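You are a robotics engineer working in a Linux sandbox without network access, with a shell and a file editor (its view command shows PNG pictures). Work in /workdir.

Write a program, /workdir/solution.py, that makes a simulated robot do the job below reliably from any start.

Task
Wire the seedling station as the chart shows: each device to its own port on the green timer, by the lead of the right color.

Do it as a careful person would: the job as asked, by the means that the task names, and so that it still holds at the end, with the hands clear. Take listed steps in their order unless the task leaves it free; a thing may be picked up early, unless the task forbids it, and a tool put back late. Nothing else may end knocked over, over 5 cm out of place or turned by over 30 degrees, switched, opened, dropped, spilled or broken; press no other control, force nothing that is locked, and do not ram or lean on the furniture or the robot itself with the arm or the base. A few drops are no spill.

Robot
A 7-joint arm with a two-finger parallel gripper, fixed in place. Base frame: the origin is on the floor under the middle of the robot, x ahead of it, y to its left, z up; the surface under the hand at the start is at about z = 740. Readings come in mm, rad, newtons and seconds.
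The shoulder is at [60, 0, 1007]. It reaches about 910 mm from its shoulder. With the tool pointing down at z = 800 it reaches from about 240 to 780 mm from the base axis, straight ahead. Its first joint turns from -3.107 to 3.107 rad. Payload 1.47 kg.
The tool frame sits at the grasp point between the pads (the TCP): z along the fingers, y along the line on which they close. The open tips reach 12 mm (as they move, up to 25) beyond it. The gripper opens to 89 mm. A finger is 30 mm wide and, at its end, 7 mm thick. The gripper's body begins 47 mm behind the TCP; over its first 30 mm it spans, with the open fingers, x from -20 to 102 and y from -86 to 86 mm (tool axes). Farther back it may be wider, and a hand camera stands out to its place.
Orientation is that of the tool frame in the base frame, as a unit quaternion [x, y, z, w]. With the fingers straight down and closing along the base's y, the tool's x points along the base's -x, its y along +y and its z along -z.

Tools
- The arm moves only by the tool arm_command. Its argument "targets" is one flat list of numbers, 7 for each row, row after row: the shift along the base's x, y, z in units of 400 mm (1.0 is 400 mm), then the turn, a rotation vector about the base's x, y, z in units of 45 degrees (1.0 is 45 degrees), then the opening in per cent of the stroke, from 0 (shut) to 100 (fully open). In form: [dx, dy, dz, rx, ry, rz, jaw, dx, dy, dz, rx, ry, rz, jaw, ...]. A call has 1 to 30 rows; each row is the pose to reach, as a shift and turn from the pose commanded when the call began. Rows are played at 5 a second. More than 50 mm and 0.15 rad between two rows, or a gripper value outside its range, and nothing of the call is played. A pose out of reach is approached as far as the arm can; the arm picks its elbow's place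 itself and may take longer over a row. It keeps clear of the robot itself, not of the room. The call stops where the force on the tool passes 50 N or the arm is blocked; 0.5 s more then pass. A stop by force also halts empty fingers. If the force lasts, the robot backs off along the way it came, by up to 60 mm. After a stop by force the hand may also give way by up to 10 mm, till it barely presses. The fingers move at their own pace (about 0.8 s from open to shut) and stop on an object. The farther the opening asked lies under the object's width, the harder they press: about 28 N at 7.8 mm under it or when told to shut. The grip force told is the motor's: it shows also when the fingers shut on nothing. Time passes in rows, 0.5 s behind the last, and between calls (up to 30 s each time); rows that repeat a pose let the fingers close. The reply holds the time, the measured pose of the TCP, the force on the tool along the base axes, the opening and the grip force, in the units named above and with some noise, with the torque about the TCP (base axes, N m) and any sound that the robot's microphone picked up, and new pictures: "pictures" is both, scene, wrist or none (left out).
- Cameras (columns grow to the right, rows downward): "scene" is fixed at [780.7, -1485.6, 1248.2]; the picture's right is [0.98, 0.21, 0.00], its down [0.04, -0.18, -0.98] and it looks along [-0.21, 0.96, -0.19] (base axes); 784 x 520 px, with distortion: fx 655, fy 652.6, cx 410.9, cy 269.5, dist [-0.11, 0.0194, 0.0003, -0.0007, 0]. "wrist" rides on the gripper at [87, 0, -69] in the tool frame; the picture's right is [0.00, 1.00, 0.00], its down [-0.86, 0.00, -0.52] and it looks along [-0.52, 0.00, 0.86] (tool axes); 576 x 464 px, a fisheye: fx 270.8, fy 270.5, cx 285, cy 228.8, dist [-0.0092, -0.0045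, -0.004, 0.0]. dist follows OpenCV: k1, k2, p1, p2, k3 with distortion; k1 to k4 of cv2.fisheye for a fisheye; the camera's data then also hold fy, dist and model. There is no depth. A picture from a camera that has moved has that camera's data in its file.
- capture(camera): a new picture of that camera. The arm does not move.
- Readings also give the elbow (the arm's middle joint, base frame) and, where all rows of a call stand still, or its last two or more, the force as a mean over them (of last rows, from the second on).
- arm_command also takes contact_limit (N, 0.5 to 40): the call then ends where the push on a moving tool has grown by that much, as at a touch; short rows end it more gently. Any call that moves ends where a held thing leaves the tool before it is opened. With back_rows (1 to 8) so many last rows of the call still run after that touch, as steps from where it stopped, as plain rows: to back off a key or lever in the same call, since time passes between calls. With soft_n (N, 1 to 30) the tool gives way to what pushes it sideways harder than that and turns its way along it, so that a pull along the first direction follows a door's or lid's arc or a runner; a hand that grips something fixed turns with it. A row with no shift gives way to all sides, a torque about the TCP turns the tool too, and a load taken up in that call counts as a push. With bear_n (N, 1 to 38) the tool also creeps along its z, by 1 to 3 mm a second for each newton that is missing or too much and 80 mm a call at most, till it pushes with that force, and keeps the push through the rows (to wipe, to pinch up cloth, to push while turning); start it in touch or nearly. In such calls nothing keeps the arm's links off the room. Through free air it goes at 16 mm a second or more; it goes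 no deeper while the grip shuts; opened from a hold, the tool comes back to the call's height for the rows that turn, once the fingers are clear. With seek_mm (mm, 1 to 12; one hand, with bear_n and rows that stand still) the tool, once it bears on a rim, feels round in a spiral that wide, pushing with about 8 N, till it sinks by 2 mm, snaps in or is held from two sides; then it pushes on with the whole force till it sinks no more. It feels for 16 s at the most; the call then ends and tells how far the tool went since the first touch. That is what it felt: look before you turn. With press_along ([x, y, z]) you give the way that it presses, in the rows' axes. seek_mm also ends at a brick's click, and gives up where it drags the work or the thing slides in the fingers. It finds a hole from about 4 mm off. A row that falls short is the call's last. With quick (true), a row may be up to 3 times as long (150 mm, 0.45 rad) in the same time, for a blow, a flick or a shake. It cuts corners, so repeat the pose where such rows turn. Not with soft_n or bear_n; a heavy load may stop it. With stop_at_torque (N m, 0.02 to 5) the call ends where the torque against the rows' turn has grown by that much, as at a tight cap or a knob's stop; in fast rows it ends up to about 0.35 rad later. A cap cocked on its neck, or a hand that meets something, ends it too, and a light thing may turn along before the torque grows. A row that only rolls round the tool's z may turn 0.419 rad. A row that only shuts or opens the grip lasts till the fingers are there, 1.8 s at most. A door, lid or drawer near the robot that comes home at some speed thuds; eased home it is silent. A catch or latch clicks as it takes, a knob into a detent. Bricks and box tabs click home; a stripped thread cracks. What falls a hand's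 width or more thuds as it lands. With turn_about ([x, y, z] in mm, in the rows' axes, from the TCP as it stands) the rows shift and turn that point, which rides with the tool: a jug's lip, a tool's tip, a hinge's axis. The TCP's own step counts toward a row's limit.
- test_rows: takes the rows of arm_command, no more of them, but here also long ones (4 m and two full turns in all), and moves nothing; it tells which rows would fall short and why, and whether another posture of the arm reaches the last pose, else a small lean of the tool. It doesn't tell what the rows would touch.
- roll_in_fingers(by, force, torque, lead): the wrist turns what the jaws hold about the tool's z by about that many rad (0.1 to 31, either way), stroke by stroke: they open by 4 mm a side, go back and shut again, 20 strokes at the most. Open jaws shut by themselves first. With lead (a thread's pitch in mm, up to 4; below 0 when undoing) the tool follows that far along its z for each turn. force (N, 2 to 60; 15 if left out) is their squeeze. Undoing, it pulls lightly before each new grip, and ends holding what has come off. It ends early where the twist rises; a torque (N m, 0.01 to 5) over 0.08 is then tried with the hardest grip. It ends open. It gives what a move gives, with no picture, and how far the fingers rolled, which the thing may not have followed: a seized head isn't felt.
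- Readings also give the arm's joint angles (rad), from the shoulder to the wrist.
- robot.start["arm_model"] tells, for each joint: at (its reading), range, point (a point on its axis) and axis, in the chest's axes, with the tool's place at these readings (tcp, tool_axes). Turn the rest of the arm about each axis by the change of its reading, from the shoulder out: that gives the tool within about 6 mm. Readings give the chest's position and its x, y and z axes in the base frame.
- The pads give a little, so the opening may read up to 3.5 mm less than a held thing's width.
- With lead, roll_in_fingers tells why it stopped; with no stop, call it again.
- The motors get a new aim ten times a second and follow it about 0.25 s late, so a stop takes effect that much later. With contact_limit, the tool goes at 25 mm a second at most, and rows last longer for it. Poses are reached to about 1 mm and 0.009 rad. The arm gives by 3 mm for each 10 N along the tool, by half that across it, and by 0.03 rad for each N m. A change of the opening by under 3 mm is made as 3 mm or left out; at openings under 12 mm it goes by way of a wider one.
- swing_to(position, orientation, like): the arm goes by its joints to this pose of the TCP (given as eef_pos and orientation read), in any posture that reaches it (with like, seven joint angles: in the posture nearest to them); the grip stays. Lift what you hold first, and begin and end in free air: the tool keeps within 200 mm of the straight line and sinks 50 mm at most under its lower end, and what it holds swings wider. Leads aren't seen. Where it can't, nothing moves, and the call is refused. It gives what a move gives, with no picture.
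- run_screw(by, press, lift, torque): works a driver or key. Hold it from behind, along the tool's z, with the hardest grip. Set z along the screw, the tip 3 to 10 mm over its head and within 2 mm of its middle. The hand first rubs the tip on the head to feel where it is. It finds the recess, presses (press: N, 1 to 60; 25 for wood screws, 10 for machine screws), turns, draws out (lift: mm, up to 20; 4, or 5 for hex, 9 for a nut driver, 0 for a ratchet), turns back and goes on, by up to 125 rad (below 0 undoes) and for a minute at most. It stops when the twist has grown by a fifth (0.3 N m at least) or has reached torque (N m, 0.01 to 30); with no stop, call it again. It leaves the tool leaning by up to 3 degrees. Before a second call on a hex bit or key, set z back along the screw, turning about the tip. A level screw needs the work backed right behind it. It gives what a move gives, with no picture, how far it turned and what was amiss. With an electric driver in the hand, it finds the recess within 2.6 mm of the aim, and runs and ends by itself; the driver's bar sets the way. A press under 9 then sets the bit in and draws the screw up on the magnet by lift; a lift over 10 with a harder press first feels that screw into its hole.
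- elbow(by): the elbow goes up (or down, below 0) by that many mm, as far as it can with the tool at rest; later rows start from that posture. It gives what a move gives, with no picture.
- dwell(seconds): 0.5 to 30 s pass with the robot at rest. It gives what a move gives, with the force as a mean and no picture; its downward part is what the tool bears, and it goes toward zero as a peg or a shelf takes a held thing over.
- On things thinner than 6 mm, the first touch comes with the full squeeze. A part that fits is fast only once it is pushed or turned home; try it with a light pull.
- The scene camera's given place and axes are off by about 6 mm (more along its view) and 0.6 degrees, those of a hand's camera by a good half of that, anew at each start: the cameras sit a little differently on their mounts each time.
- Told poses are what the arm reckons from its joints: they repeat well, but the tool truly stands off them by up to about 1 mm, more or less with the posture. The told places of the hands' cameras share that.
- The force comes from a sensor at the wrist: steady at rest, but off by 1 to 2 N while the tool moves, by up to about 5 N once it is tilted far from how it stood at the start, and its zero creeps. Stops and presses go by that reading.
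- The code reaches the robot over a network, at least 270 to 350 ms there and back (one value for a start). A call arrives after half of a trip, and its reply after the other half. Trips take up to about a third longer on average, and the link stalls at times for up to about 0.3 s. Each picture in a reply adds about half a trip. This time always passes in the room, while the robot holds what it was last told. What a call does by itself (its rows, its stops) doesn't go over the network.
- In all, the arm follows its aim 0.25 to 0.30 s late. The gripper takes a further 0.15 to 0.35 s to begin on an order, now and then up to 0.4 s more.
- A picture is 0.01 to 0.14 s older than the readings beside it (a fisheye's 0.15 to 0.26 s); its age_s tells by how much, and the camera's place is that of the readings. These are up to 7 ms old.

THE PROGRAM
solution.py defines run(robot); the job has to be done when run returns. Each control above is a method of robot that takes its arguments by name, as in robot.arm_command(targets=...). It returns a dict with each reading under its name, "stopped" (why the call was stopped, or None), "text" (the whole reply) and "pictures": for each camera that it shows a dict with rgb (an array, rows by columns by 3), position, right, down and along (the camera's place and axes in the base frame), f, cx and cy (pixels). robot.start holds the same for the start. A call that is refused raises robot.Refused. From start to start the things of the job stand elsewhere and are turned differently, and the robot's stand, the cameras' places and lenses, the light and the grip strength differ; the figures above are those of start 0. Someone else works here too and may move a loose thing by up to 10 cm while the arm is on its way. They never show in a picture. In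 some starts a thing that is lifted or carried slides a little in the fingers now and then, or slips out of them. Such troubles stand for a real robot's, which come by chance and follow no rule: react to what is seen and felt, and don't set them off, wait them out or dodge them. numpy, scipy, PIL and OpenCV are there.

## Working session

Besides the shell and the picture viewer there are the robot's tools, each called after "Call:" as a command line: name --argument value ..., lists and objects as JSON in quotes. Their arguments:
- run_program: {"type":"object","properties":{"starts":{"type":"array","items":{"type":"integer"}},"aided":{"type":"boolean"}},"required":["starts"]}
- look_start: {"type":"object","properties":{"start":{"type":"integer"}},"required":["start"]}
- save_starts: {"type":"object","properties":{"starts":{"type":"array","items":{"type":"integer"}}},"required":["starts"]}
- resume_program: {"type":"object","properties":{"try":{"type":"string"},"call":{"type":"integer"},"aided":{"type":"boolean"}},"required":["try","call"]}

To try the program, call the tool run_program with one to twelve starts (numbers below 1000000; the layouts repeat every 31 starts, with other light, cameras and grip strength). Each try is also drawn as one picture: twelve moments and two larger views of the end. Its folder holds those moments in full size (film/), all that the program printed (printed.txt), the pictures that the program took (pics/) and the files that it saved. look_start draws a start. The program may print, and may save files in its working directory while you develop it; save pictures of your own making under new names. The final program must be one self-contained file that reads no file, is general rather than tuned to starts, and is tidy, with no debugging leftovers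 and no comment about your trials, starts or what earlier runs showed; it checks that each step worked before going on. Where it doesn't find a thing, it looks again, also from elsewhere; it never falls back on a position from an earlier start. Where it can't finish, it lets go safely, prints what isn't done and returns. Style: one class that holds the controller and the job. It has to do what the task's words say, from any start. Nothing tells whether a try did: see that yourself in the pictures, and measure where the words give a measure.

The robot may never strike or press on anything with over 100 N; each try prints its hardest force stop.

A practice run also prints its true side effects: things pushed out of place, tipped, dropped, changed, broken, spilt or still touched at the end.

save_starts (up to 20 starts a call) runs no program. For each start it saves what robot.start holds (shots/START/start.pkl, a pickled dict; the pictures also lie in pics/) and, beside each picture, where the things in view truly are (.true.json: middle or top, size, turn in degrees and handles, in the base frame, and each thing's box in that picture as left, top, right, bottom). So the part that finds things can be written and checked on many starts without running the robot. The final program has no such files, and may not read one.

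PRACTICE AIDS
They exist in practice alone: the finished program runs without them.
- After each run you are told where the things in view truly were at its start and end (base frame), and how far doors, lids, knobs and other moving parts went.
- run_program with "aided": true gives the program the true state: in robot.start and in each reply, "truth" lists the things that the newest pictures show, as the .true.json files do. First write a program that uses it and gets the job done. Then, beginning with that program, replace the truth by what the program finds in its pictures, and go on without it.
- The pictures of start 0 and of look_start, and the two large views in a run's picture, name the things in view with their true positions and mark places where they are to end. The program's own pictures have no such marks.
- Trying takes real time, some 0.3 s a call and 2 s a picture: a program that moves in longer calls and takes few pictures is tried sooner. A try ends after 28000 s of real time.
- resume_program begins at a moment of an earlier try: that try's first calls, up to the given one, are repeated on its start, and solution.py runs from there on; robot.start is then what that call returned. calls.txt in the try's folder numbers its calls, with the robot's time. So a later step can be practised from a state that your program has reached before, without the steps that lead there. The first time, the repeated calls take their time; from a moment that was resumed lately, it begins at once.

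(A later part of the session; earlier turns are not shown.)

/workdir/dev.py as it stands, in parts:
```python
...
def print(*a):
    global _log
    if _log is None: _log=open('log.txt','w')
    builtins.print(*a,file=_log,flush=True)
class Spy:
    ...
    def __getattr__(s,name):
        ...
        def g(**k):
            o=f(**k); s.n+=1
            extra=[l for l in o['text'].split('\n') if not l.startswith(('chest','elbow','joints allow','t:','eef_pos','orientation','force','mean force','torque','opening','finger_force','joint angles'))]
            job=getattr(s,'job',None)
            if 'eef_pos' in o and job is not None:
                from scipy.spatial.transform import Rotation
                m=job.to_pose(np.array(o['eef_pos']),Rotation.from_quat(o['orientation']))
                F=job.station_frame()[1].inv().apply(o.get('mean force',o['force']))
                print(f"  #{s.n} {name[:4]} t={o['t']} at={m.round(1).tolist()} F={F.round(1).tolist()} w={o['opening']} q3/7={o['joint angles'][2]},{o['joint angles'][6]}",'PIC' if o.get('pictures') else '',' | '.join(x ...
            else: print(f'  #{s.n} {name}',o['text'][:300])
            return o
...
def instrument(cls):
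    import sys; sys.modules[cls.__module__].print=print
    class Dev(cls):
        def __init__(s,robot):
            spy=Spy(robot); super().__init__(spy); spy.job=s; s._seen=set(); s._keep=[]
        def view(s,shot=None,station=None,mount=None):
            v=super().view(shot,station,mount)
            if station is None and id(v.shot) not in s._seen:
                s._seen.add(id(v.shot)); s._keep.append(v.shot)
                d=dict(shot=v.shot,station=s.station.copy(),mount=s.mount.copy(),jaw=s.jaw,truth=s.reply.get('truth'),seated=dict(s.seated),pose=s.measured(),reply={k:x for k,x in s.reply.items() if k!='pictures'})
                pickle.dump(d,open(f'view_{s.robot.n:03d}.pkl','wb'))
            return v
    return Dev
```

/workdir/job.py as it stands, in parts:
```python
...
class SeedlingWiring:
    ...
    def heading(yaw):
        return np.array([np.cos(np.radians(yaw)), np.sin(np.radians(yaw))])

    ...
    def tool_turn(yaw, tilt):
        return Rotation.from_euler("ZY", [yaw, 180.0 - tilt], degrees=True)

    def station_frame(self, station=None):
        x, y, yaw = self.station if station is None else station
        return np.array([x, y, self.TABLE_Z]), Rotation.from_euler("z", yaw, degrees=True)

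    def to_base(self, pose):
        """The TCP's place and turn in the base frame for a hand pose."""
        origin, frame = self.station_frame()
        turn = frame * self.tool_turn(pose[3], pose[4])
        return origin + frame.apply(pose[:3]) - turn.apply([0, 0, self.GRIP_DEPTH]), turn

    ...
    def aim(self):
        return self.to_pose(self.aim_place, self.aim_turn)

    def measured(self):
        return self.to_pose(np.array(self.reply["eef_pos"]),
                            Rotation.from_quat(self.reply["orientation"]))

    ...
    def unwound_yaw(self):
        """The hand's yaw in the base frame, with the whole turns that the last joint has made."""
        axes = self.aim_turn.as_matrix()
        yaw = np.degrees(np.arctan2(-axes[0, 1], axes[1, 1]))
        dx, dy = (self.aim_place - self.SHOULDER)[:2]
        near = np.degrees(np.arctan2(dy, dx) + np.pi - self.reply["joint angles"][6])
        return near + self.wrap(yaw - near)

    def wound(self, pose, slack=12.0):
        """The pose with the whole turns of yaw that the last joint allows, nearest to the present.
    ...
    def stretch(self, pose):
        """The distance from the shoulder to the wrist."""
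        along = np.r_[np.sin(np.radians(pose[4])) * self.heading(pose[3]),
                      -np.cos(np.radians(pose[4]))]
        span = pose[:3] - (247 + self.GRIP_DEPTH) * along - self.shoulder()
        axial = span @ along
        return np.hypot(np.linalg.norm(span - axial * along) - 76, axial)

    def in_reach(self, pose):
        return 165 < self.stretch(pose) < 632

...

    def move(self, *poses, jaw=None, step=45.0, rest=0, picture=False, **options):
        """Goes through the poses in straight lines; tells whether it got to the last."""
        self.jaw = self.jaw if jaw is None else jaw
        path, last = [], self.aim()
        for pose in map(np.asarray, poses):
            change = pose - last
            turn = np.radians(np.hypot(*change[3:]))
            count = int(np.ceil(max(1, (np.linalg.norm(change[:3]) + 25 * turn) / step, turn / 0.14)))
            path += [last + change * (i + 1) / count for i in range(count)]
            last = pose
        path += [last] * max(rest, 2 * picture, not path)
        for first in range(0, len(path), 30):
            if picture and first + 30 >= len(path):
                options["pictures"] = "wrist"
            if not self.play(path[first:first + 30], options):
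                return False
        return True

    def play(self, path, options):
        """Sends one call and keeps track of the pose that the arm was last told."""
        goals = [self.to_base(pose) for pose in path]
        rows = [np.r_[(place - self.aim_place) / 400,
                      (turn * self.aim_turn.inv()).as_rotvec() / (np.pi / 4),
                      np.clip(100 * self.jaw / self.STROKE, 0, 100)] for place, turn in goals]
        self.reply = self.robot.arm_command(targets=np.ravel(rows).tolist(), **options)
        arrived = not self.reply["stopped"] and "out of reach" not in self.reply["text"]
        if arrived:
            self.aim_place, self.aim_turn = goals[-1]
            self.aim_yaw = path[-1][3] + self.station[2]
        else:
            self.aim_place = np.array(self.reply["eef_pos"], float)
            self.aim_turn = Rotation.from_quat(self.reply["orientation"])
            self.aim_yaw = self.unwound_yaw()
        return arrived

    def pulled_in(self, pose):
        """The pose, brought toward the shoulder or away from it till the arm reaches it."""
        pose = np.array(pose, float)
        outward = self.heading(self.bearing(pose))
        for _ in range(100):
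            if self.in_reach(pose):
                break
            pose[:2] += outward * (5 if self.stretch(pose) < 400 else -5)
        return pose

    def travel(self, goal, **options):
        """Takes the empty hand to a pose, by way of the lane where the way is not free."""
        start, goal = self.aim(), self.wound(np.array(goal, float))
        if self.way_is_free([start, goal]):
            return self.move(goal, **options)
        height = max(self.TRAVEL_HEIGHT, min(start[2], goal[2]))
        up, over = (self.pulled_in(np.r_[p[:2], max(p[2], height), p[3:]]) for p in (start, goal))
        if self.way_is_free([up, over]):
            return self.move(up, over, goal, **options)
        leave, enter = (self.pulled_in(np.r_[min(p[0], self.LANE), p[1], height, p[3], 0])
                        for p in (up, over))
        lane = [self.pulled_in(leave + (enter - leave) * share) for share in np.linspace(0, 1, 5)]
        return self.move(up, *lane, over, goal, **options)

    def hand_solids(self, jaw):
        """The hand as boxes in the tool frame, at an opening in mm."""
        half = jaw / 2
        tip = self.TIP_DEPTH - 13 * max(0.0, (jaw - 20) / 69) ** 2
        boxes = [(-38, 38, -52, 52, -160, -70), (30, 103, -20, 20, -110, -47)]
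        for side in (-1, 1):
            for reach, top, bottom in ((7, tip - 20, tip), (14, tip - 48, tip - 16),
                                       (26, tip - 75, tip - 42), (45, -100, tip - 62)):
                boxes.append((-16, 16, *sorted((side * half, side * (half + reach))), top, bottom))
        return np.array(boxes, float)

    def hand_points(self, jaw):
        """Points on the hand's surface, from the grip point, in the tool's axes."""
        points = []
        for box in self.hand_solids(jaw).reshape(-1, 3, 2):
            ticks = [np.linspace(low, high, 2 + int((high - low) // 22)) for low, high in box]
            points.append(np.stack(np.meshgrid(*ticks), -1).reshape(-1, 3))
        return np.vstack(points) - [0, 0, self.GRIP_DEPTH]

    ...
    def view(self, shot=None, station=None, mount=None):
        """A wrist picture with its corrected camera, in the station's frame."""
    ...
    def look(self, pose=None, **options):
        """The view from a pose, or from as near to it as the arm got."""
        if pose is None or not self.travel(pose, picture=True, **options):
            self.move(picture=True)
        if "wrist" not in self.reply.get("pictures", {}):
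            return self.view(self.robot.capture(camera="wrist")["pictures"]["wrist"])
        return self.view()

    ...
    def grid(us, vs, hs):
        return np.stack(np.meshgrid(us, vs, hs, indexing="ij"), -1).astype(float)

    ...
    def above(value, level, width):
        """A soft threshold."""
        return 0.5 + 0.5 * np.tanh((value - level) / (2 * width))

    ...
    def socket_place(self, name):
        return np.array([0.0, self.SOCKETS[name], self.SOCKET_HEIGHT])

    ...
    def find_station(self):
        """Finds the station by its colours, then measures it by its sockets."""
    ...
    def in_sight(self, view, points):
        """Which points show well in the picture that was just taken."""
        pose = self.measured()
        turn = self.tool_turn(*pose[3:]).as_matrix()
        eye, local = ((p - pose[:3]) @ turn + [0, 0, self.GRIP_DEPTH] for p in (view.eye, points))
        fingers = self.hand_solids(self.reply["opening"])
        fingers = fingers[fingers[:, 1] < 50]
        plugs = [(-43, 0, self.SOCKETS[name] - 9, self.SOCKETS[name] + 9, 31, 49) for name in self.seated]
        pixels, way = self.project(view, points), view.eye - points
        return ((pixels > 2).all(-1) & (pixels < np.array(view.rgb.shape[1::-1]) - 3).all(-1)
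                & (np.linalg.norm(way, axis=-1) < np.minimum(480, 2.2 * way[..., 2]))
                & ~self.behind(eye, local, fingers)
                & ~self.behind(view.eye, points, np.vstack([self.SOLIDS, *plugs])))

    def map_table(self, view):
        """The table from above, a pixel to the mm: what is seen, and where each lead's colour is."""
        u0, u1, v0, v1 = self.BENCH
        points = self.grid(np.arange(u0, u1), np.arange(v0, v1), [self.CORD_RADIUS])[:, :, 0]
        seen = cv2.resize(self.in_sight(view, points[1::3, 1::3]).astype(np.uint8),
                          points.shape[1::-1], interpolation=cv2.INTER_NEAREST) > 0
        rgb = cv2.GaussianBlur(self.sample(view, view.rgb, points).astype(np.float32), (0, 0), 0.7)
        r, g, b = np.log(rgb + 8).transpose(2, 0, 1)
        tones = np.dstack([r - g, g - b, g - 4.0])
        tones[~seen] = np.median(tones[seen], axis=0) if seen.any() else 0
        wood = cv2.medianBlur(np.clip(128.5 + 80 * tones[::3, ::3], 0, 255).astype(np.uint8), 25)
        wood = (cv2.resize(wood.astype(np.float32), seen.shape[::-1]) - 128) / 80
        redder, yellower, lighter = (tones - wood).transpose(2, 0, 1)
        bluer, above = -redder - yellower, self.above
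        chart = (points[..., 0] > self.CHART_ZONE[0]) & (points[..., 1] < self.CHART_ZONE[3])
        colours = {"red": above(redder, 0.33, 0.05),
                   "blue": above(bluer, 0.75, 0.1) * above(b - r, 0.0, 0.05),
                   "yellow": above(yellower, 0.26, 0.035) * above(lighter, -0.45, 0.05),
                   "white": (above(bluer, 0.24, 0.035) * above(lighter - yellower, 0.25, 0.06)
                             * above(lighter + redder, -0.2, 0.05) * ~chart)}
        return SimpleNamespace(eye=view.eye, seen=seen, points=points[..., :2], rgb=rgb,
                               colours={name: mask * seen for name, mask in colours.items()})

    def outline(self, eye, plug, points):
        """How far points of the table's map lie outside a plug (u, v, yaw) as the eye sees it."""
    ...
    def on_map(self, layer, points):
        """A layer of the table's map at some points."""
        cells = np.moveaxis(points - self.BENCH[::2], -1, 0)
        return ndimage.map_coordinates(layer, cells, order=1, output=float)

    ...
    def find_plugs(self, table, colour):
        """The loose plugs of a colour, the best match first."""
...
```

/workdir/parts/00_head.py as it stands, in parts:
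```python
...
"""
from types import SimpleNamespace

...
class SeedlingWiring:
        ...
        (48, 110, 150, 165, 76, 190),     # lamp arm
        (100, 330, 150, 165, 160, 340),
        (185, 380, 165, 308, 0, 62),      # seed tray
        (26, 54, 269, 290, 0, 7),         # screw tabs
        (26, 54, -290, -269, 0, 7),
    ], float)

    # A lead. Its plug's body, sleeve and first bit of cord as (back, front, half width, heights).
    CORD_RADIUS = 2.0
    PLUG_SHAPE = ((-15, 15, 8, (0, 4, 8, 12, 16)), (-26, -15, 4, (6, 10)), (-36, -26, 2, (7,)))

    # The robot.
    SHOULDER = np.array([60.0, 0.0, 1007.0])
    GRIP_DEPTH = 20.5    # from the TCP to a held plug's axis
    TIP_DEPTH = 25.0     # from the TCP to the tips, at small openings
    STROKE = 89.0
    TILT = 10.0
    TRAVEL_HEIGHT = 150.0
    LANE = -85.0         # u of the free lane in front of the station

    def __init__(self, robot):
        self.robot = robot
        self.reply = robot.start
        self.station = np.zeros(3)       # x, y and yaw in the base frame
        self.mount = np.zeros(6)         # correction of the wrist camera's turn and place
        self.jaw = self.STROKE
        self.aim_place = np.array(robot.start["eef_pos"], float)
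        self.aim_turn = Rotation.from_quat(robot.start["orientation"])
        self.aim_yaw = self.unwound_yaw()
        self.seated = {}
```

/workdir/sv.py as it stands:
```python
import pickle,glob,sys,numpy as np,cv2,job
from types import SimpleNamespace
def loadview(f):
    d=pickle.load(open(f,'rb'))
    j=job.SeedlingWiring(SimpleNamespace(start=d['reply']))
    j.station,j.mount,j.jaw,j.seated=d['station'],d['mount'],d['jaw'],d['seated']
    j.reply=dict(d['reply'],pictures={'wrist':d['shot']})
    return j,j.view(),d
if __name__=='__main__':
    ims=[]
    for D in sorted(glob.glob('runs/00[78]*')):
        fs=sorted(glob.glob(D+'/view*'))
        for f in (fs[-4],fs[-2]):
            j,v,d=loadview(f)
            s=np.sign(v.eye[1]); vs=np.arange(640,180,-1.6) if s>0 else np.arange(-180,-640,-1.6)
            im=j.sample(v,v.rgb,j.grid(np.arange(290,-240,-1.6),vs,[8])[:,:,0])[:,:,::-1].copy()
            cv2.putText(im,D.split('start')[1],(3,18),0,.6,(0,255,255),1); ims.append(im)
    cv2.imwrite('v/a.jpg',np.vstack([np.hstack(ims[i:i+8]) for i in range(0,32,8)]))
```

```bash
cd /workdir && python - <<'E'
p='parts/40_leads.py'; s=open(p).read()
s=s.replace('''above(bluer, 0.75, 0.1) * above(b - r, 0.0, 0.05),''','''above(bluer, 0.6, 0.08) * above(-lighter - redder, 0.25, 0.05) * above(b - r, -0.2, 0.05),''')
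s=s.replace('''        plugs = [(-43, 0, self.SOCKETS[name] - 9, self.SOCKETS[name] + 9, 31, 49) for name in self.seated]
''','').replace("np.vstack([self.SOLIDS, *plugs])","self.solids()")
s+='''    def find_cord(self, table, colour):
        """Straight bits of a lead's cord, as (u, v, yaw)."""
        points = table.points[table.colours[colour] > 0.6]
        bits = []
        for seed in points[np.unique(points // 14, axis=0, return_index=True)[1]]:
            near = points[np.linalg.norm(points - seed, axis=1) < 16]
            if len(near) > 50:
                spread, axes = np.linalg.eigh(np.cov(near.T))
                if spread[0] < 9 and spread[1] > 55:
                    bits.append(np.r_[near.mean(0), np.degrees(np.arctan2(*axes[::-1, 1]))])
        return bits

'''
open(p,'w').write(s)

p='parts/00_head.py'; s=open(p).read()
s=s.replace('''    CORD_RADIUS = 2.0
''','''    CORD_RADIUS = 2.0
    PLUG_WIDTH = 16.0
''')
s=s.replace('''    TRAVEL_HEIGHT = 150.0
    LANE = -85.0         # u of the free lane in front of the station
''','''    SETBACK = 6.0        # from a plug's middle back to where it is held
    HOVER = 60.0         # how far above a grip the hand takes its last look
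    LANE = -105.0        # u of the free lane in front of the station
''')
s=s.replace('''        self.seated = {}
''','''        self.seated = {}                 # socket: colour of the plug in it
        self.last_seen = {}              # colour: where its loose end showed last
        self.setbacks = []               # places where a grip has failed
''')
open(p,'w').write(s)

p='parts/10_motion.py'; s=open(p).read()
a=s.index("    def move(self"); b=s.index("    def pulled_in")
s=s[:a]+'''    def move(self, *poses, jaw=None, step=45.0, rest=0, picture=False, **options):
        """Goes through the poses in straight lines; tells whether it got to the last."""
        self.jaw = self.jaw if jaw is None else jaw
        path, last = [], self.aim()
        for pose in map(np.asarray, poses):
            change = pose - last
            turn = np.radians(np.hypot(*change[3:]))
            count = int(np.ceil(max(1, (np.linalg.norm(change[:3]) + 25 * turn) / step, turn / 0.12)))
            path += [last + change * (i + 1) / count for i in range(count)]
            last = pose
        path += [last] * max(rest, 2 * picture, not path)
        for first in range(0, len(path), 30):
            if picture and first + 30 >= len(path):
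                options["pictures"] = "wrist"
            if not self.play(path[first:first + 30], **options):
                return False
        return True

    def play(self, path, pressing=False, **options):
        """Sends one call. The next one starts from the measured pose, unless a push is kept up."""
        goals = [self.to_base(pose) for pose in path]
        rows = [np.r_[(place - self.aim_place) / 400,
                      (turn * self.aim_turn.inv()).as_rotvec() / (np.pi / 4),
                      np.clip(100 * self.jaw / self.STROKE, 0, 100)] for place, turn in goals]
        self.reply = self.robot.arm_command(targets=np.ravel(rows).tolist(), **options)
        arrived = not self.reply["stopped"] and "out of reach" not in self.reply["text"]
        if arrived and pressing:
            self.aim_place, self.aim_turn = goals[-1]
        else:
            self.aim_place = np.array(self.reply["eef_pos"], float)
            self.aim_turn = Rotation.from_quat(self.reply["orientation"])
        self.aim_yaw = path[-1][3] + self.station[2] if arrived else self.unwound_yaw()
        return arrived

    @staticmethod
    def shifted(pose, du=0.0, dv=0.0, dh=0.0):
        return pose + np.array([du, dv, dh, 0, 0])

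'''+s[b:]
a=s.index("    def travel(self"); b=s.index("    def hand_solids")
s=s[:a]+'''    def routes(self, start, goal, heights, by_lane):
        """Ways from pose to pose that go up, over or along the lane, and down; the shorter first."""
        for height in heights:
            up, over = (self.pulled_in(np.r_[p[:2], max(p[2], height), p[3:]]) for p in (start, goal))
            if not by_lane:
                yield [up, over, goal]
            for wide in (0, 40, 80):
                out, back = (self.pulled_in(self.shifted(p, dv=np.sign(p[1]) * wide * (p[0] > -30)))
                             for p in (up, over))
                leave, enter = (np.r_[min(p[0], self.LANE), p[1], height, p[3:]] for p in (out, back))
                lane = [self.pulled_in(pose) for pose in np.linspace(leave, enter, 5)]
                yield [up, out, *lane, back, over, goal]

    def route(self, goal, heights, by_lane=False):
        """The first way to a pose on which the hand is free, else the one with the most room."""
        start, best = self.aim(), (-np.inf, None)
        jaw = max(self.jaw, self.reply["opening"])
        enough = min(15.0, self.clearance(start, jaw), self.clearance(goal, jaw)) - 2
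        for way in self.routes(start, goal, heights, by_lane):
            room = self.room_along([start, *way], jaw)
            if room >= enough:
                return way
            best = max(best, (room, way), key=lambda option: option[0])
        return best[1]

    def travel(self, goal, jaw=None, **options):
        """Takes the empty hand to a pose."""
        self.jaw = self.jaw if jaw is None else jaw
        goal = self.wound(np.array(goal, float))
        change = goal - self.aim()
        near = np.hypot(*change[:2]) < 70 and abs(change[3]) < 60
        return self.move(*self.route(goal, (60, 110, 170, 230)[not near:]), **options)

'''+s[b:]
s=s.replace('''        boxes = [(-38, 38, -52, 52, -160, -70), (30, 103, -20, 20, -110, -47)]
''','''        boxes = [(-38, 38, -52, 52, -160, -70), (-46, 46, -46, 46, -250, -160),
                 (30, 103, -20, 20, -110, -47), (-66, -38, -22, 22, -140, -92)]
''')
s=s.replace("fingers = fingers[fingers[:, 1] < 50]","")
a=s.index("    def hand_points")
s=s[:a]+'''    @lru_cache(maxsize=None)
    def hand_points(self, jaw):
        """Points on the hand's surface, from the grip point, in the tool's axes."""
        points = []
        for box in self.hand_solids(jaw).reshape(-1, 3, 2):
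            ticks = [np.linspace(low, high, 2 + int((high - low) // 28)) for low, high in box]
            block = self.grid(*ticks).reshape(-1, 3)
            points.append(block[np.isin(block, box).any(1)])
        return np.vstack(points) - [0, 0, self.GRIP_DEPTH]

    def solids(self):
        """The station's solids and the plugs that are in it."""
        plugs = [(-42, 0, self.SOCKETS[name] - 9, self.SOCKETS[name] + 9, 31, 49) for name in self.seated]
        return np.vstack([self.SOLIDS, *plugs])

    @staticmethod
    def distance_to(boxes, points):
        points = np.asarray(points)[..., None, :]
        outside = np.maximum(np.maximum(boxes[:, 0::2] - points, points - boxes[:, 1::2]), 0)
        return np.sqrt((outside * outside).sum(-1).min(-1))

    def clearance(self, pose, jaw):
        """How far the hand stays from the station and its chart."""
        points = self.tool_turn(pose[3], pose[4]).apply(self.hand_points(round(jaw))) + pose[:3]
        return self.distance_to(np.vstack([self.solids(), self.CHART_ZONE]), points).min()

    def room_along(self, poses, jaw):
        """The least clearance on a way; below 0 if a part of it is out of reach."""
        room = np.inf
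        for start, goal in zip(poses, poses[1:]):
            change = goal - start
            count = 2 + int(max(np.linalg.norm(change[:3]) / 20, abs(change[3]) / 10))
            for pose in np.linspace(start, goal, count)[1:]:
                room = min(room, self.clearance(pose, jaw) if self.in_reach(pose, 6) else -1)
                if room <= 0:
                    return room
        return room

'''
s=s.replace('''    def in_reach(self, pose):
        return 165 < self.stretch(pose) < 632''','''    def in_reach(self, pose, slack=0.0):
        return 155 - slack < self.stretch(pose) < 630 + slack''')
open(p,'w').write(s)
p='parts/00_head.py'; s=open(p).read()
s=s.replace("from types import","from functools import lru_cache\nfrom types import")
open(p,'w').write(s)
p='parts/40_leads.py'; s=open(p).read()
s=s.replace('''        fingers = self.hand_solids(self.reply["opening"])
        fingers = fingers[fingers[:, 1] < 50]
''','''        fingers = self.hand_solids(self.reply["opening"])[4:]
''')
open(p,'w').write(s)
E
cat > parts/50_grips.py <<'E'
    # ------------------------------------------------------------------ choosing a grip

    def room_at(self, pose, jaw):
        """The hand's clearance at a grip and above it; 0 where the arm doesn't reach."""
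        poses = (pose, self.shifted(pose, dh=self.HOVER))
        return min(self.clearance(p, jaw) for p in poses) if all(map(self.in_reach, poses)) else 0.0

    def tip_height(self, tilt):
        """The grip point's height when the finger tips touch the table."""
        lean = np.radians(abs(tilt))
        return (self.TIP_DEPTH - self.GRIP_DEPTH) * np.cos(lean) + 15 * np.sin(lean)

    def plug_pose(self, place, jaw):
        """The best way to hold a plug (u, v, yaw) for plugging in, as (cost, pose), or None."""
        point = place[:2] - self.SETBACK * self.heading(place[2])
        for tilt in (self.TILT, 15.0, 20.0):
            pose = np.r_[point, self.tip_height(tilt) + 1.2, place[2], tilt]
            room = self.room_at(pose, jaw)
            if room > 5:
                return (tilt - self.TILT) / 10 + 10 / room, pose
        return None

    def fingers_free(self, table, pose, jaw, plug=None):
        """Whether nothing but the plug or cord that is meant lies where the fingers land and shut."""
        along = self.heading(pose[3])
        local = self.grid(np.arange(-16, 17), np.arange(-jaw / 2 - 8, jaw / 2 + 8.5), [0])[:, :, 0, :2]
        points = pose[:2] + local @ [along, [-along[1], along[0]]]
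        other = abs(local[..., 1]) > 8 if plug is None else self.outline(table.eye, plug, points) > 4
        return (self.on_map(table.taken, points[other]) > 0.6).sum() < 12

    def effort(self, pose):
        """The cost of going to a grip, and of the failures there."""
        change = self.wound(pose) - self.aim()
        way = np.hypot(*change[:2]) + 0.4 * abs(change[3])
        failures = sum(np.hypot(*(pose[:2] - place)) < 20 for place in self.setbacks)
        return min(way / 25, 0.8 + way / 600) + 2.5 * failures

    def plug_grips(self, table, colour, plugs):
        """Grips from which a plug can go straight into a socket."""
        for plug in plugs:
            for jaw in (32.0, 25.0):
                found = self.plug_pose(plug.place, jaw)
                if found and self.fingers_free(table, found[1], jaw, plug.place):
                    cost = found[0] + (32 - jaw) / 14 + 3 * (1 - plug.match) + self.effort(found[1])
                    yield SimpleNamespace(colour=colour, plug=plug, pose=found[1], jaw=jaw, cost=cost,
                                          direct=True, width=self.PLUG_WIDTH)
                    break

    def cord_grips(self, table, colour, plugs):
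        """Grips on a cord, by which one of its plugs can be drawn into the open."""
        jaw = 22.0
        tails = [self.socket_place(name)[:2] - [42, 0] for name in self.seated if self.seated[name] == colour]
        for bit in self.find_cord(table, colour):
            span, plug = min(((np.hypot(*(bit - p.place)[:2]), p) for p in plugs), key=lambda pair: pair[0])
            if span < 50 or any(np.hypot(*(bit[:2] - tail)) < 90 for tail in tails):
                continue
            if not self.fingers_free(table, np.r_[bit[:2], 0, bit[2], 0], jaw):
                continue
            for yaw in bit[2] + np.array([0, 180]):
                offset = self.wrap(yaw - self.bearing(bit))
                for tilt in (0.0, 10.0 * np.sign(90 - abs(offset))):
                    pose = np.r_[bit[:2], self.tip_height(tilt), yaw, tilt]
                    room = self.room_at(pose, jaw)
                    if room > 8:
                        cost = 4 + abs(span - 70) / 50 + 15 / room + abs(tilt) / 10 + self.effort(pose)
                        yield SimpleNamespace(colour=colour, plug=plug, pose=pose, jaw=jaw, cost=cost,
                                              direct=False, width=2 * self.CORD_RADIUS)
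                        break

    def choose_grip(self, table, colours):
        """The best grip on one of these leads that a map shows, or None."""
        grips = []
        for colour in colours:
            plugs = self.find_plugs(table, colour)
            if plugs:
                self.last_seen[colour] = plugs[0].place[:2]
                grips += [*self.plug_grips(table, colour, plugs), *self.cord_grips(table, colour, plugs)]
        return min(grips, key=lambda grip: grip.cost, default=None)

    def drag_goal(self, table, grip):
        """Where to draw a held cord so that its plug comes to lie where it is easy to take."""
        start, plug = self.aim(), grip.plug.place[:2]
        others = np.max([mask for name, mask in table.colours.items() if name != grip.colour], axis=0)
        gaps = ndimage.distance_transform_edt(others < 0.6)
        goals = self.grid(np.arange(-175, 130, 25), np.arange(-550, 551, 25), [0]).reshape(-1, 3)[:, :2]
        lengths = np.linalg.norm(goals - start[:2], axis=1)
        keep = (lengths > 40) & (lengths < 330)
        for name in self.CHART[grip.colour]:
            if name in self.seated:
                spans = np.linalg.norm(np.vstack([start[:2], goals]) - self.socket_place(name)[:2], axis=1)
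                keep &= spans[1:] < max(spans[0], 220)
        goals, lengths = goals[keep], lengths[keep]

        # The plug trails behind the hand, at the length of the cord between them.
        leash = np.hypot(*(plug - start[:2]))
        places, rubs = np.tile(plug, (len(goals), 1)), np.zeros(len(goals))
        for share in np.linspace(0, 1, 21):
            trail = places - (start[:2] + share * (goals - start[:2]))
            places = places - trail * np.maximum(0, 1 - leash / np.linalg.norm(trail, axis=1))[:, None]
            rubs += np.maximum(0, 20 - self.distance_to(self.SOLIDS, np.c_[places, np.full(len(places), 5)]))
        yaws = np.degrees(np.arctan2(*(places - goals).T[::-1]))
        costs = (lengths / 200 + rubs / 60 + np.maximum(0, 45 - self.on_map(gaps, places)) / 15
                 + np.maximum(0, 50 - np.linalg.norm(places - plug, axis=1)) / 10
                 + np.maximum(0, self.BENCH[0] + 55 - places[:, 0]) / 8
                 + np.maximum(0, abs(places[:, 1]) - 520) / 8)

        best = (np.inf, None)
        for i in np.argsort(costs):
            if costs[i] >= best[0]:
                break
            goal = np.r_[goals[i], self.DRAG_HEIGHT, start[3:]]
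            if not -15 < goal[3] - self.bearing(goal) < 375:
                continue
            errors = ((0, 0, 0), (25, 0, 20), (25, 0, -20), (0, 25, 0), (0, -25, 0))
            misses = sum(not self.plug_pose(np.r_[places[i], yaws[i]] + error, 32.0) for error in errors)
            cost = costs[i] + 1.2 * misses
            if cost < best[0] and self.room_along([np.r_[start[:2], goal[2:]], goal], grip.jaw) > 6:
                best = (cost, goal)
        return best[1]

E
cat > parts/60_handling.py <<'E'
    # ------------------------------------------------------------------ handling

    def holds(self, width):
        return max(0.4, width - 3.5) < self.reply["opening"] < width + (1.5 if width > 10 else 5)

    def lookouts(self, colour):
        """Poses from which the table is searched, the nearest to a lead's last place first."""
        hint = self.last_seen.get(colour, [0, 5 * self.SOCKETS[self.CHART[colour][0]]])
        spots = [(0, 420, 190), (0, -420, 190), (-60, 180, 170), (-60, -180, 170)]
        spots.sort(key=lambda spot: np.hypot(*np.subtract(spot[:2], hint)))
        spots += [(u, side * v, h) for u, v, h in ((110, 450, 210), (-110, 400, 150), (-90, 40, 130))
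                  for side in sorted((1, -1), key=lambda side: -side * hint[1])]
        for u, v, h in spots:
            bearing = self.bearing((u, v))
            side = np.sign(bearing) if abs(v) > 300 else np.sign(self.aim()[3] - self.bearing(self.aim()) - 180)
            yield self.pulled_in([u, v, h, bearing - 22 * side, 0])

    def find_grip(self, colours):
        """Looks for the leads, then again from just above the best grip: (grip, map) or None."""
        for lookout in self.lookouts(colours[0]):
            grip = self.choose_grip(self.map_table(self.look(lookout, jaw=self.STROKE)), colours)
            for _ in range(5):
                if not grip:
                    break
                table = self.map_table(self.look(self.shifted(grip.pose, dh=self.HOVER), jaw=grip.jaw))
                grip = self.choose_grip(table, colours)
                change = self.wound(grip.pose) - self.aim() if grip else None
                if grip and np.hypot(*change[:2]) < 20 and abs(change[3]) < 25:
                    return grip, table
        return None

    def take(self, grip):
        """Lowers the fingers round a plug or a cord and shuts them; tells whether they hold it."""
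        pose = self.wound(grip.pose, slack=16)
        self.move(self.shifted(pose, dh=24), jaw=grip.jaw, rest=1)
        low = pose if grip.direct else self.shifted(pose, dh=-3)
        if not self.move(self.shifted(pose, dh=6), low, step=4, contact_limit=3.5):
            if self.measured()[2] > pose[2] + 2.5:
                return False
            self.move(self.shifted(self.aim(), dh=1.2 if grip.direct else 0.8))
        self.move(jaw=0, rest=3)
        return self.holds(grip.width)

    def let_go(self, jaw=32.0):
        """Opens the fingers and lifts them clear."""
        if self.jaw < jaw:
            self.move(jaw=jaw, rest=2)
        self.move(self.pulled_in(self.shifted(self.aim(), dh=self.HOVER)))

    def set_down(self):
        """Lowers what the fingers hold onto the table, right below, and lets go."""
        pose = self.aim()
        pose[2] = self.tip_height(pose[4]) + 1.5
        self.move(pose, step=8, contact_limit=3.5)
        self.let_go()

    def draw_out(self, grip, table):
        """Draws a lead by the cord that is held, so that its plug can be taken."""
        goal = self.drag_goal(table, grip)
        moved = goal is not None and self.move(np.r_[self.aim()[:2], goal[2:]], goal, step=15, contact_limit=8)
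        if moved:
            self.last_seen[grip.colour] = goal[:2]
        self.set_down()
        return moved

    def push_home(self, home):
        """Pushes the held plug straight in till it clicks; tells whether it did."""
        zero = self.force()
        self.move(self.shifted(home, du=-14), self.shifted(home, du=-3), step=3, contact_limit=3.5)
        clicked = "snap" in self.reply["text"]
        self.move(rest=2)
        for _ in range(20):
            force, now = self.force() - zero, self.measured()
            if clicked or -force[0] > 38 or now[0] > home[0] + 5:
                break
            step = np.r_[2.5, 0.35 * force[1], 0.6 + 0.35 * force[2], 0.8 * (home - now)[3:]]
            arrived = self.move(self.aim() + step, rest=2, pressing=True)
            clicked = "snap" in self.reply["text"]
            if not arrived:
                break
        self.move(np.r_[self.measured()[:3], home[3:]], step=8, rest=2)
        return clicked

    def plug_in(self, colour):
        """Carries the held plug to the nearer of its free sockets and plugs it in."""
        held = self.measured()
        free = [name for name in self.CHART[colour] if name not in self.seated]
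        name = min(free, key=lambda name: abs(self.SOCKETS[name] - held[1]))
        height = self.SOCKET_HEIGHT + held[2] - self.PLUG_WIDTH / 2
        home = self.wound(np.array([-15 - self.SETBACK, self.SOCKETS[name], height, 0, held[4]]))
        front = self.shifted(home, du=-26)
        if self.move(*self.route(front, (70, 110, 170), by_lane=True), step=25, contact_limit=10):
            self.move(front, rest=3, picture=True)
            self.view()
            if self.holds(self.PLUG_WIDTH) and self.push_home(home):
                self.seated[name] = colour
                self.let_go(28.0)
                return True
            self.move(self.shifted(self.aim(), du=-30), step=5, contact_limit=25)
            self.move(self.pulled_in(np.r_[self.LANE, front[1:]]), step=25, contact_limit=10)
        self.last_seen[colour] = self.aim()[:2]
        self.set_down()
        return False

E
cat > parts/70_job.py <<'E'
    # ------------------------------------------------------------------ the job

    def open_leads(self):
        """The leads to work on: one that is half plugged in, else all that are not done."""
        counts = {colour: list(self.seated.values()).count(colour) for colour in self.CHART}
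        begun = [colour for colour in counts if counts[colour] == 1]
        rest = [colour for colour in counts if counts[colour] == 0]
        return begun or sorted(rest, key=lambda colour: -self.SOCKETS[self.CHART[colour][0]] * self.aim()[1])

    def work(self):
        if not self.find_station():
            print("Not done: the station was not found.")
            return
        for _ in range(24):
            colours = self.open_leads()
            if not colours:
                break
            found = self.find_grip(colours)
            if not found:
                break
            grip, table = found
            if not self.take(grip):
                self.setbacks.append(grip.pose[:2])
                self.let_go(grip.jaw)
            elif grip.direct:
                self.plug_in(grip.colour)
            elif not self.draw_out(grip, table):
                self.setbacks.append(grip.pose[:2])
        for v in (160, 0, -160):
            self.look(self.pulled_in([-40, v, 140, self.bearing([-40, v]) + 22, 0]), jaw=self.STROKE)
        print(self.seated)
E
python - <<'E'
p='/workdir/parts/00_head.py'; s=open(p).read()
s=s.replace('''    LANE = -105.0 ''','''    DRAG_HEIGHT = 30.0
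    LANE = -105.0 ''')
open(p,'w').write(s)
p='/workdir/parts/40_leads.py'; s=open(p).read()
s=s.replace('''        return SimpleNamespace(eye=view.eye, seen=seen, points=points[..., :2], rgb=rgb,
                               colours={name: mask * seen for name, mask in colours.items()})
''','''        colours = {name: mask * seen for name, mask in colours.items()}
        return SimpleNamespace(eye=view.eye, seen=seen, points=points[..., :2], rgb=rgb, colours=colours,
                               taken=np.max([*colours.values()], axis=0))
''')
open(p,'w').write(s)
p='/workdir/parts/30_station.py'; s=open(p).read()
if not s.endswith('\n\n'): s+='\n'
open(p,'w').write(s)
p='/workdir/dev.py'; s=open(p).read()
s=s.replace('''    return Dev
''','''        def choose_grip(s,table,colours,*a,**k):
            t=time.process_time(); g=super().choose_grip(table,colours,*a,**k)
            print('GRIP',colours,'->',g and (g.colour,'direct' if g.direct else 'handle',g.pose.round(1).tolist(),g.jaw,'cost %.2f'%g.cost,'plug',g.plug.place.round(1).tolist(),'m %.2f s %.2f'%(g.plug.match,g.plug.sure)),'cpu %.1f'%(time.process_time()-t)); return g
        def drag_goal(s,*a,**k):
            t=time.process_time(); g=super().drag_goal(*a,**k); print('DRAG',None if g is None else np.round(g,1).tolist(),'cpu %.1f'%(time.process_time()-t)); return g
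    def wrap(name):
        f=getattr(cls,name)
        def g(s,*a,**k):
            print('>>',name); r=f(s,*a,**k); print('<<',name,r if isinstance(r,(bool,np.bool_,str,list,dict)) else ''); return r
        setattr(Dev,name,g)
    for n in ('find_station','take','plug_in','push_home','draw_out','set_down','inspect','reseat'):
        if hasattr(cls,n): wrap(n)
    return Dev
''')
s=s.replace('''                print(f"  #{s.n} {name[:4]}''','''                if o.get('pictures') and o.get('truth'):
                    org,fr=job.station_frame()
                    extra.append('TRUE '+' '.join(f"{t['name'][0]}{np.round(fr.inv().apply(np.array(t['centre'])-org)).astype(int).tolist()}/{job.wrap(t['yaw']+90-job.station[2]):.0f}/{t.get('tilt')}".replace(' ','') for t in o['truth'] if t['name'].endswith('plug')))
                print(f"  #{s.n} {name[:4]}''').replace("x[:110]","x[:250]")
open(p,'w').write(s)
E
sh build.sh; cat > solution.py <<'E'
import sys; sys.path.insert(0,'/workdir')
import job, dev
def run(robot):
    dev.instrument(job.SeedlingWiring)(robot).work()
E
cat > tg.py <<'E'
import glob,numpy as np,time
from sv import loadview
for D in sorted(glob.glob('runs/00[78]*')):
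    for f in sorted(glob.glob(D+'/view*'))[-4::2]:
        j,v,d=loadview(f); T=j.map_table(v)
        for c in (['red','blue'] if v.eye[1]<0 else ['yellow','white']):
            t=time.time(); g=j.choose_grip(T,[c]); s=''
            if g and not g.direct:
                p=j.wound(g.pose); j.aim_place,j.aim_turn=j.to_base(p); j.aim_yaw=p[3]+j.station[2]; s=j.drag_goal(T,g); s=None if s is None else s.round()
                j,v,d=loadview(f)
            print(D[-2:],c,g and (g.direct,g.pose.round().tolist(),g.jaw,round(float(g.cost),1),g.plug.place.round().tolist()),s,round(time.time()-t,1))
E
python tg.py
```

```text
t0 red (True, [97.0, -360.0, 8.0, 3.0, 10.0], 32.0, 2.5, [103.0, -360.0, 3.0])  0.3
t0 blue (True, [63.0, -461.0, 8.0, 28.0, 10.0], 32.0, 1.6, [68.0, -458.0, 28.0])  0.2
t0 yellow (True, [103.0, 335.0, 8.0, 338.0, 10.0], 32.0, 2.2, [108.0, 333.0, 338.0])  0.2
t0 white (True, [84.0, 416.0, 11.0, 5.0, 20.0], 32.0, 2.6, [90.0, 417.0, 5.0])  0.2
17 red (False, [-14.0, -347.0, 4.0, 16.0, 0.0], 22.0, 7.4, [131.0, -330.0, -4.0]) [-100. -425.   30.   16.    0.] 0.4
17 blue (True, [-13.0, -444.0, 8.0, 330.0, 10.0], 32.0, 1.2, [-8.0, -447.0, 330.0])  0.2
17 yellow (True, [131.0, 340.0, 8.0, 21.0, 10.0], 32.0, 2.6, [136.0, 343.0, 21.0])  0.2
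17 white (True, [28.0, 477.0, 8.0, 24.0, 10.0], 32.0, 1.5, [33.0, 479.0, 24.0])  0.3
19 red None  0.1
19 blue (False, [-98.0, -410.0, 4.0, 341.0, 0.0], 22.0, 6.2, [22.0, -454.0, 337.0]) [-175. -175.   30.  -19.    0.] 0.2
19 yellow (True, [-14.0, 336.0, 8.0, 328.0, 10.0], 32.0, 1.8, [-9.0, 333.0, 328.0])  0.2
19 white (True, [64.0, 380.0, 8.0, 344.0, 10.0], 32.0, 1.6, [69.0, 378.0, 344.0])  0.2
t2 yellow (False, [-26.0, 338.0, 4.0, 346.0, 0.0], 22.0, 6.9, [103.0, 334.0, 9.0]) [-150.  350.   30.  346.    0.] 0.3
t2 white (True, [180.0, 386.0, 8.0, -1.0, 10.0], 32.0, 2.2, [186.0, 386.0, -1.0])  0.2
t2 red (False, [4.0, -366.0, 4.0, 35.0, 0.0], 22.0, 7.3, [123.0, -276.0, 339.0]) [ -25. -475.   30.   35.    0.] 0.4
t2 blue (True, [90.0, -460.0, 8.0, 348.0, 10.0], 32.0, 1.7, [96.0, -461.0, 348.0])  0.2
t1 red (False, [-15.0, -354.0, 4.0, 9.0, 0.0], 22.0, 7.9, [166.0, -352.0, 346.0]) [-100. -450.   30.    9.    0.] 0.4
t1 blue (True, [61.0, -448.0, 8.0, 4.0, 10.0], 32.0, 1.6, [67.0, -448.0, 4.0])  0.2
t1 yellow (True, [-21.0, 327.0, 8.0, 332.0, 10.0], 32.0, 1.9, [-16.0, 324.0, 332.0])  0.2
t1 white (True, [145.0, 349.0, 8.0, 326.0, 10.0], 32.0, 1.9, [150.0, 346.0, 326.0])  0.2
10 red (False, [15.0, -407.0, 4.0, 21.0, 0.0], 22.0, 7.4, [186.0, -339.0, 16.0]) [-175. -500.   30.   21.    0.] 0.3
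10 blue (False, [76.0, -419.0, 4.0, 335.0, 0.0], 22.0, 6.0, [162.0, -464.0, 333.0]) [ -25. -500.   30.  -25.    0.] 0.2
10 yellow (False, [84.0, 311.0, 4.0, 6.0, 0.0], 22.0, 6.5, [135.0, 337.0, 35.0]) [-150.  500.   30.  366.    0.] 0.4
10 white (True, [93.0, 409.0, 9.0, 15.0, 15.0], 32.0, 2.1, [99.0, 410.0, 15.0])  0.2
14 red (False, [-28.0, -338.0, 4.0, 1.0, 0.0], 22.0, 6.7, [84.0, -360.0, 334.0]) [ -75. -400.   30.    1.    0.] 0.3
14 blue (True, [21.0, -443.0, 9.0, 6.0, 15.0], 32.0, 2.0, [27.0, -442.0, 6.0])  0.2
14 yellow (True, [99.0, 366.0, 8.0, 1.0, 10.0], 32.0, 1.8, [105.0, 367.0, 1.0])  0.2
14 white (True, [22.0, 438.0, 8.0, 8.0, 10.0], 32.0, 1.5, [28.0, 439.0, 8.0])  0.2
16 red None  0.2
16 blue (False, [85.0, -389.0, 4.0, 329.0, 0.0], 22.0, 6.4, [171.0, -456.0, 321.0]) [ -50. -400.   30.  -31.    0.] 0.2
16 yellow (True, [75.0, 345.0, 8.0, 18.0, 10.0], 32.0, 2.4, [81.0, 347.0, 18.0])  0.2
16 white (False, [28.0, 438.0, 4.0, 342.0, 0.0], 22.0, 5.9, [140.0, 414.0, 348.0]) [-25. 400.  30. 342.   0.] 0.2
20 yellow (True, [153.0, 349.0, 8.0, 331.0, 10.0], 32.0, 2.1, [158.0, 347.0, 331.0])  0.2
20 white (True, [28.0, 457.0, 8.0, 12.0, 10.0], 32.0, 1.4, [33.0, 459.0, 12.0])  0.2
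20 red (False, [-29.0, -357.0, 4.0, 24.0, 0.0], 22.0, 7.9, [142.0, -296.0, 14.0]) [ -75. -475.   30.   24.    0.] 0.4
20 blue (True, [39.0, -466.0, 8.0, 345.0, 10.0], 32.0, 1.5, [45.0, -467.0, 345.0])  0.2
21 red (True, [120.0, -363.0, 8.0, -4.0, 10.0], 32.0, 2.8, [126.0, -363.0, -4.0])  0.2
21 blue (False, [73.0, -503.0, 7.0, 326.0, 10.0], 22.0, 8.5, [243.0, -430.0, 24.0]) [-125. -500.   30.  -34.   10.] 0.2
21 yellow (False, [-14.0, 368.0, 4.0, 6.0, 0.0], 22.0, 5.4, [47.0, 378.0, 9.0]) [-125.  300.   30.  366.    0.] 0.3
21 white (True, [116.0, 469.0, 11.0, 27.0, 20.0], 32.0, 2.6, [121.0, 471.0, 27.0])  0.2
22 red (False, [13.0, -365.0, 4.0, 40.0, 0.0], 22.0, 7.5, [124.0, -270.0, -12.0]) [-125. -400.   30.   40.    0.] 0.4
22 blue (True, [18.0, -445.0, 8.0, -3.0, 10.0], 32.0, 1.4, [24.0, -445.0, -3.0])  0.3
22 yellow (True, [115.0, 341.0, 8.0, 24.0, 10.0], 32.0, 3.0, [120.0, 344.0, 24.0])  0.2
22 white (False, [-12.0, 527.0, 7.0, 320.0, -10.0], 22.0, 9.4, [189.0, 407.0, 328.0]) [-100.  425.   30.  320.  -10.] 0.2
25 red (False, [-29.0, -355.0, 4.0, 35.0, 0.0], 22.0, 7.6, [125.0, -295.0, -4.0]) [-100. -450.   30.   35.    0.] 0.5
25 blue (True, [-23.0, -465.0, 8.0, 7.0, 10.0], 32.0, 1.5, [-17.0, -464.0, 7.0])  0.5
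25 yellow (True, [-41.0, 337.0, 8.0, 3.0, 10.0], 32.0, 1.8, [-35.0, 337.0, 3.0])  0.2
25 white (False, [29.0, 489.0, 4.0, 334.0, 0.0], 22.0, 7.0, [178.0, 407.0, 331.0]) [-50. 425.  30. 334.   0.] 0.2
26 red (False, [41.0, -406.0, 4.0, 4.0, 0.0], 22.0, 6.7, [186.0, -372.0, 29.0]) [-125. -375.   30.    4.    0.] 0.3
26 blue (True, [83.0, -476.0, 8.0, 9.0, 10.0], 32.0, 1.7, [89.0, -475.0, 9.0])  0.4
26 yellow (False, [84.0, 316.0, 4.0, 4.0, 0.0], 22.0, 6.6, [139.0, 341.0, 30.0]) [  0. 375.  30. 364.   0.] 0.3
26 white (True, [-8.0, 452.0, 8.0, 350.0, 10.0], 32.0, 1.4, [-2.0, 451.0, 350.0])  0.2
29 red (False, [-28.0, -361.0, 4.0, 341.0, 0.0], 22.0, 9.3, [216.0, -256.0, 3.0]) [-100. -550.   30.  -19.    0.] 0.5
29 blue (False, [78.0, -422.0, 4.0, 6.0, 0.0], 22.0, 5.9, [172.0, -413.0, 8.0]) [-100. -425.   30.    6.    0.] 0.3
29 yellow (True, [151.0, 312.0, 8.0, 350.0, 10.0], 32.0, 2.1, [157.0, 311.0, 350.0])  0.3
29 white (True, [-23.0, 469.0, 8.0, 12.0, 10.0], 32.0, 1.4, [-17.0, 470.0, 12.0])  0.2
t4 red (False, [-15.0, -363.0, 4.0, 13.0, 0.0], 22.0, 7.1, [132.0, -335.0, 10.0]) [ -50. -450.   30.   13.    0.] 0.3
t4 blue (True, [4.0, -439.0, 8.0, 338.0, 10.0], 32.0, 1.0, [10.0, -441.0, 338.0])  0.2
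t4 yellow (True, [135.0, 347.0, 9.0, 14.0, 15.0], 32.0, 2.5, [141.0, 349.0, 14.0])  0.2
t4 white (True, [-17.0, 385.0, 8.0, 1.0, 10.0], 32.0, 1.5, [-11.0, 385.0, 1.0])  0.2
t5 red (False, [-15.0, -345.0, 4.0, 15.0, 0.0], 22.0, 7.6, [138.0, -319.0, 10.0]) [-125. -425.   30.   15.    0.] 0.4
t5 blue (True, [15.0, -451.0, 8.0, 325.0, 10.0], 32.0, 1.5, [20.0, -454.0, 325.0])  0.2
t5 yellow (False, [16.0, 344.0, 4.0, 340.0, 0.0], 22.0, 6.2, [97.0, 321.0, 349.0]) [-25. 400.  30. 340.   0.] 0.3
t5 white (False, [70.0, 419.0, 7.0, 340.0, 10.0], 22.0, 6.3, [144.0, 386.0, 335.0]) [  0. 400.  30. 340.  10.] 0.3
```

Call:
run_program --starts '[0,4,1,14]' --aided true

```text
start 0: the program ran to its end; ended at 326 s after 89 calls; force stops 0; side effects: none; picture: runs/009_start0/film.png
truly, at the start (base frame, mm): red lead middle [569.0, 125.0, 742.0]; red plug middle [653.0, 254.0, 748.0], turned -42.0 degrees; red plug middle [688.0, 222.0, 748.0], turned -42.0 degrees; yellow lead middle [107.0, 658.0, 744.0]; yellow plug middle [202.0, 716.0, 748.0], turned -66.0 degrees; blue lead middle [724.0, 12.0, 743.0]; blue plug middle [732.0, 127.0, 748.0], turned -16.0 degrees; blue plug middle [778.0, 113.0, 748.0], turned -16.0 degrees; white lead middle [18.0, 657.0, 743.0]; white plug middle [95.0, 792.0, 748.0], turned -39.0 degrees; white plug middle [129.0, 761.0, 748.0], turned -40.0 degrees
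truly, at the end (base frame, mm): red lead middle [437.0, 251.0, 752.0]; red plug middle [650.0, 252.0, 748.0], turned -52.0 degrees; red plug middle [404.0, 337.0, 780.0], turned -45.0 degrees; yellow lead middle [107.0, 658.0, 744.0]; blue lead middle [345.0, 265.0, 760.0]; blue plug middle [460.0, 281.0, 780.0], turned -46.0 degrees; blue plug middle [367.0, 373.0, 780.0], turned -45.0 degrees; white lead middle [18.0, 657.0, 743.0]; white plug middle [95.0, 792.0, 748.0], turned -39.0 degrees; wiring chart middle [716.0, 469.0, 873.0], turned -56.0 degrees

start 4: the program ran to its end; ended at 362 s after 98 calls; force stops 0; side effects: none; picture: runs/009_start4/film.png
truly, at the start (base frame, mm): red lead middle [584.0, 148.0, 743.0]; yellow lead middle [163.0, 654.0, 748.0]; yellow plug middle [214.0, 751.0, 748.0], turned -31.0 degrees; yellow plug middle [255.0, 726.0, 748.0], turned -31.0 degrees; blue lead middle [581.0, 40.0, 744.0]; blue plug middle [678.0, 97.0, 748.0], turned -68.0 degrees; blue plug middle [695.0, 57.0, 748.0], turned -71.0 degrees; white lead middle [-12.0, 542.0, 740.0]; white plug middle [79.0, 666.0, 748.0], turned -45.0 degrees; white plug middle [113.0, 632.0, 748.0], turned -45.0 degrees
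truly, at the end (base frame, mm): red lead middle [510.0, 240.0, 745.0]; red plug middle [654.0, 251.0, 748.0], turned -54.0 degrees; red plug middle [640.0, 211.0, 748.0], turned -84.0 degrees; yellow lead middle [163.0, 654.0, 748.0]; yellow plug middle [214.0, 751.0, 748.0], turned -31.0 degrees; yellow plug middle [255.0, 726.0, 748.0], turned -31.0 degrees; blue lead middle [381.0, 323.0, 756.0]; blue plug middle [460.0, 280.0, 780.0], turned -44.0 degrees; blue plug middle [367.0, 373.0, 780.0], turned -45.0 degrees; white lead middle [119.0, 458.0, 749.0]; white plug middle [294.0, 447.0, 780.0], turned -45.0 degrees; white plug middle [113.0, 632.0, 748.0], turned -45.0 degrees; wiring chart middle [735.0, 485.0, 873.0], turned -30.0 degrees

start 1: the program ran to its end; ended at 643 s after 204 calls; force stops 0; side effects: none; picture: runs/009_start1/film.png
truly, at the start (base frame, mm): red lead middle [673.0, 119.0, 742.0]; red plug middle [773.0, 241.0, 748.0], turned -60.0 degrees; red plug middle [797.0, 200.0, 748.0], turned -60.0 degrees; yellow lead middle [76.0, 541.0, 743.0]; yellow plug middle [177.0, 595.0, 748.0], turned -74.0 degrees; yellow plug middle [190.0, 549.0, 748.0], turned -74.0 degrees; blue lead middle [739.0, -38.0, 743.0]; blue plug middle [795.0, 62.0, 748.0], turned -41.0 degrees; blue plug middle [831.0, 30.0, 748.0], turned -41.0 degrees; white lead middle [146.0, 632.0, 742.0]; white plug middle [291.0, 683.0, 748.0], turned -80.0 degrees; white plug middle [300.0, 635.0, 748.0], turned -80.0 degrees
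truly, at the end (base frame, mm): red lead middle [312.0, 316.0, 761.0]; red plug middle [252.0, 488.0, 779.0], turned -44.0 degrees; red plug middle [475.0, 266.0, 780.0], turned -45.0 degrees; yellow lead middle [307.0, 315.0, 765.0]; yellow plug middle [309.0, 431.0, 779.0], turned -43.0 degrees; yellow plug middle [401.0, 339.0, 780.0], turned -45.0 degrees; blue lead middle [415.0, 194.0, 759.0]; blue plug middle [529.0, 210.0, 779.0], turned -47.0 degrees; blue plug middle [438.0, 303.0, 780.0], turned -45.0 degrees; white lead middle [454.0, 222.0, 773.0]; white plug middle [365.0, 375.0, 780.0], turned -43.0 degrees; white plug middle [587.0, 153.0, 780.0], turned 61.0 degrees; wiring chart middle [717.0, 521.0, 873.0], turned -42.0 degrees

start 14: the program ran to its end; ended at 640 s after 215 calls; force stops 0; side effects: none; picture: runs/009_start14/film.png
truly, at the start (base frame, mm): red lead middle [654.0, 35.0, 742.0]; red plug middle [765.0, 148.0, 748.0], turned -71.0 degrees; red plug middle [781.0, 103.0, 748.0], turned -71.0 degrees; yellow lead middle [220.0, 536.0, 743.0]; yellow plug middle [282.0, 632.0, 748.0], turned -45.0 degrees; yellow plug middle [316.0, 598.0, 748.0], turned -45.0 degrees; blue lead middle [746.0, -99.0, 743.0]; blue plug middle [797.0, 3.0, 748.0], turned -39.0 degrees; blue plug middle [834.0, -27.0, 748.0], turned -39.0 degrees; white lead middle [102.0, 491.0, 742.0]; white plug middle [175.0, 627.0, 748.0], turned -37.0 degrees; white plug middle [213.0, 598.0, 748.0], turned -37.0 degrees
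truly, at the end (base frame, mm): red lead middle [358.0, 296.0, 762.0]; red plug middle [287.0, 453.0, 780.0], turned -45.0 degrees; red plug middle [510.0, 231.0, 780.0], turned -45.0 degrees; yellow lead middle [355.0, 328.0, 759.0]; yellow plug middle [344.0, 396.0, 780.0], turned -45.0 degrees; yellow plug middle [436.0, 304.0, 779.0], turned -45.0 degrees; blue lead middle [451.0, 161.0, 759.0]; blue plug middle [565.0, 175.0, 779.0], turned -47.0 degrees; blue plug middle [474.0, 267.0, 780.0], turned -44.0 degrees; white lead middle [468.0, 197.0, 772.0]; white plug middle [400.0, 340.0, 780.0], turned -42.0 degrees; white plug middle [623.0, 118.0, 780.0], turned -45.0 degrees; wiring chart middle [791.0, 417.0, 873.0], turned -36.0 degrees
```

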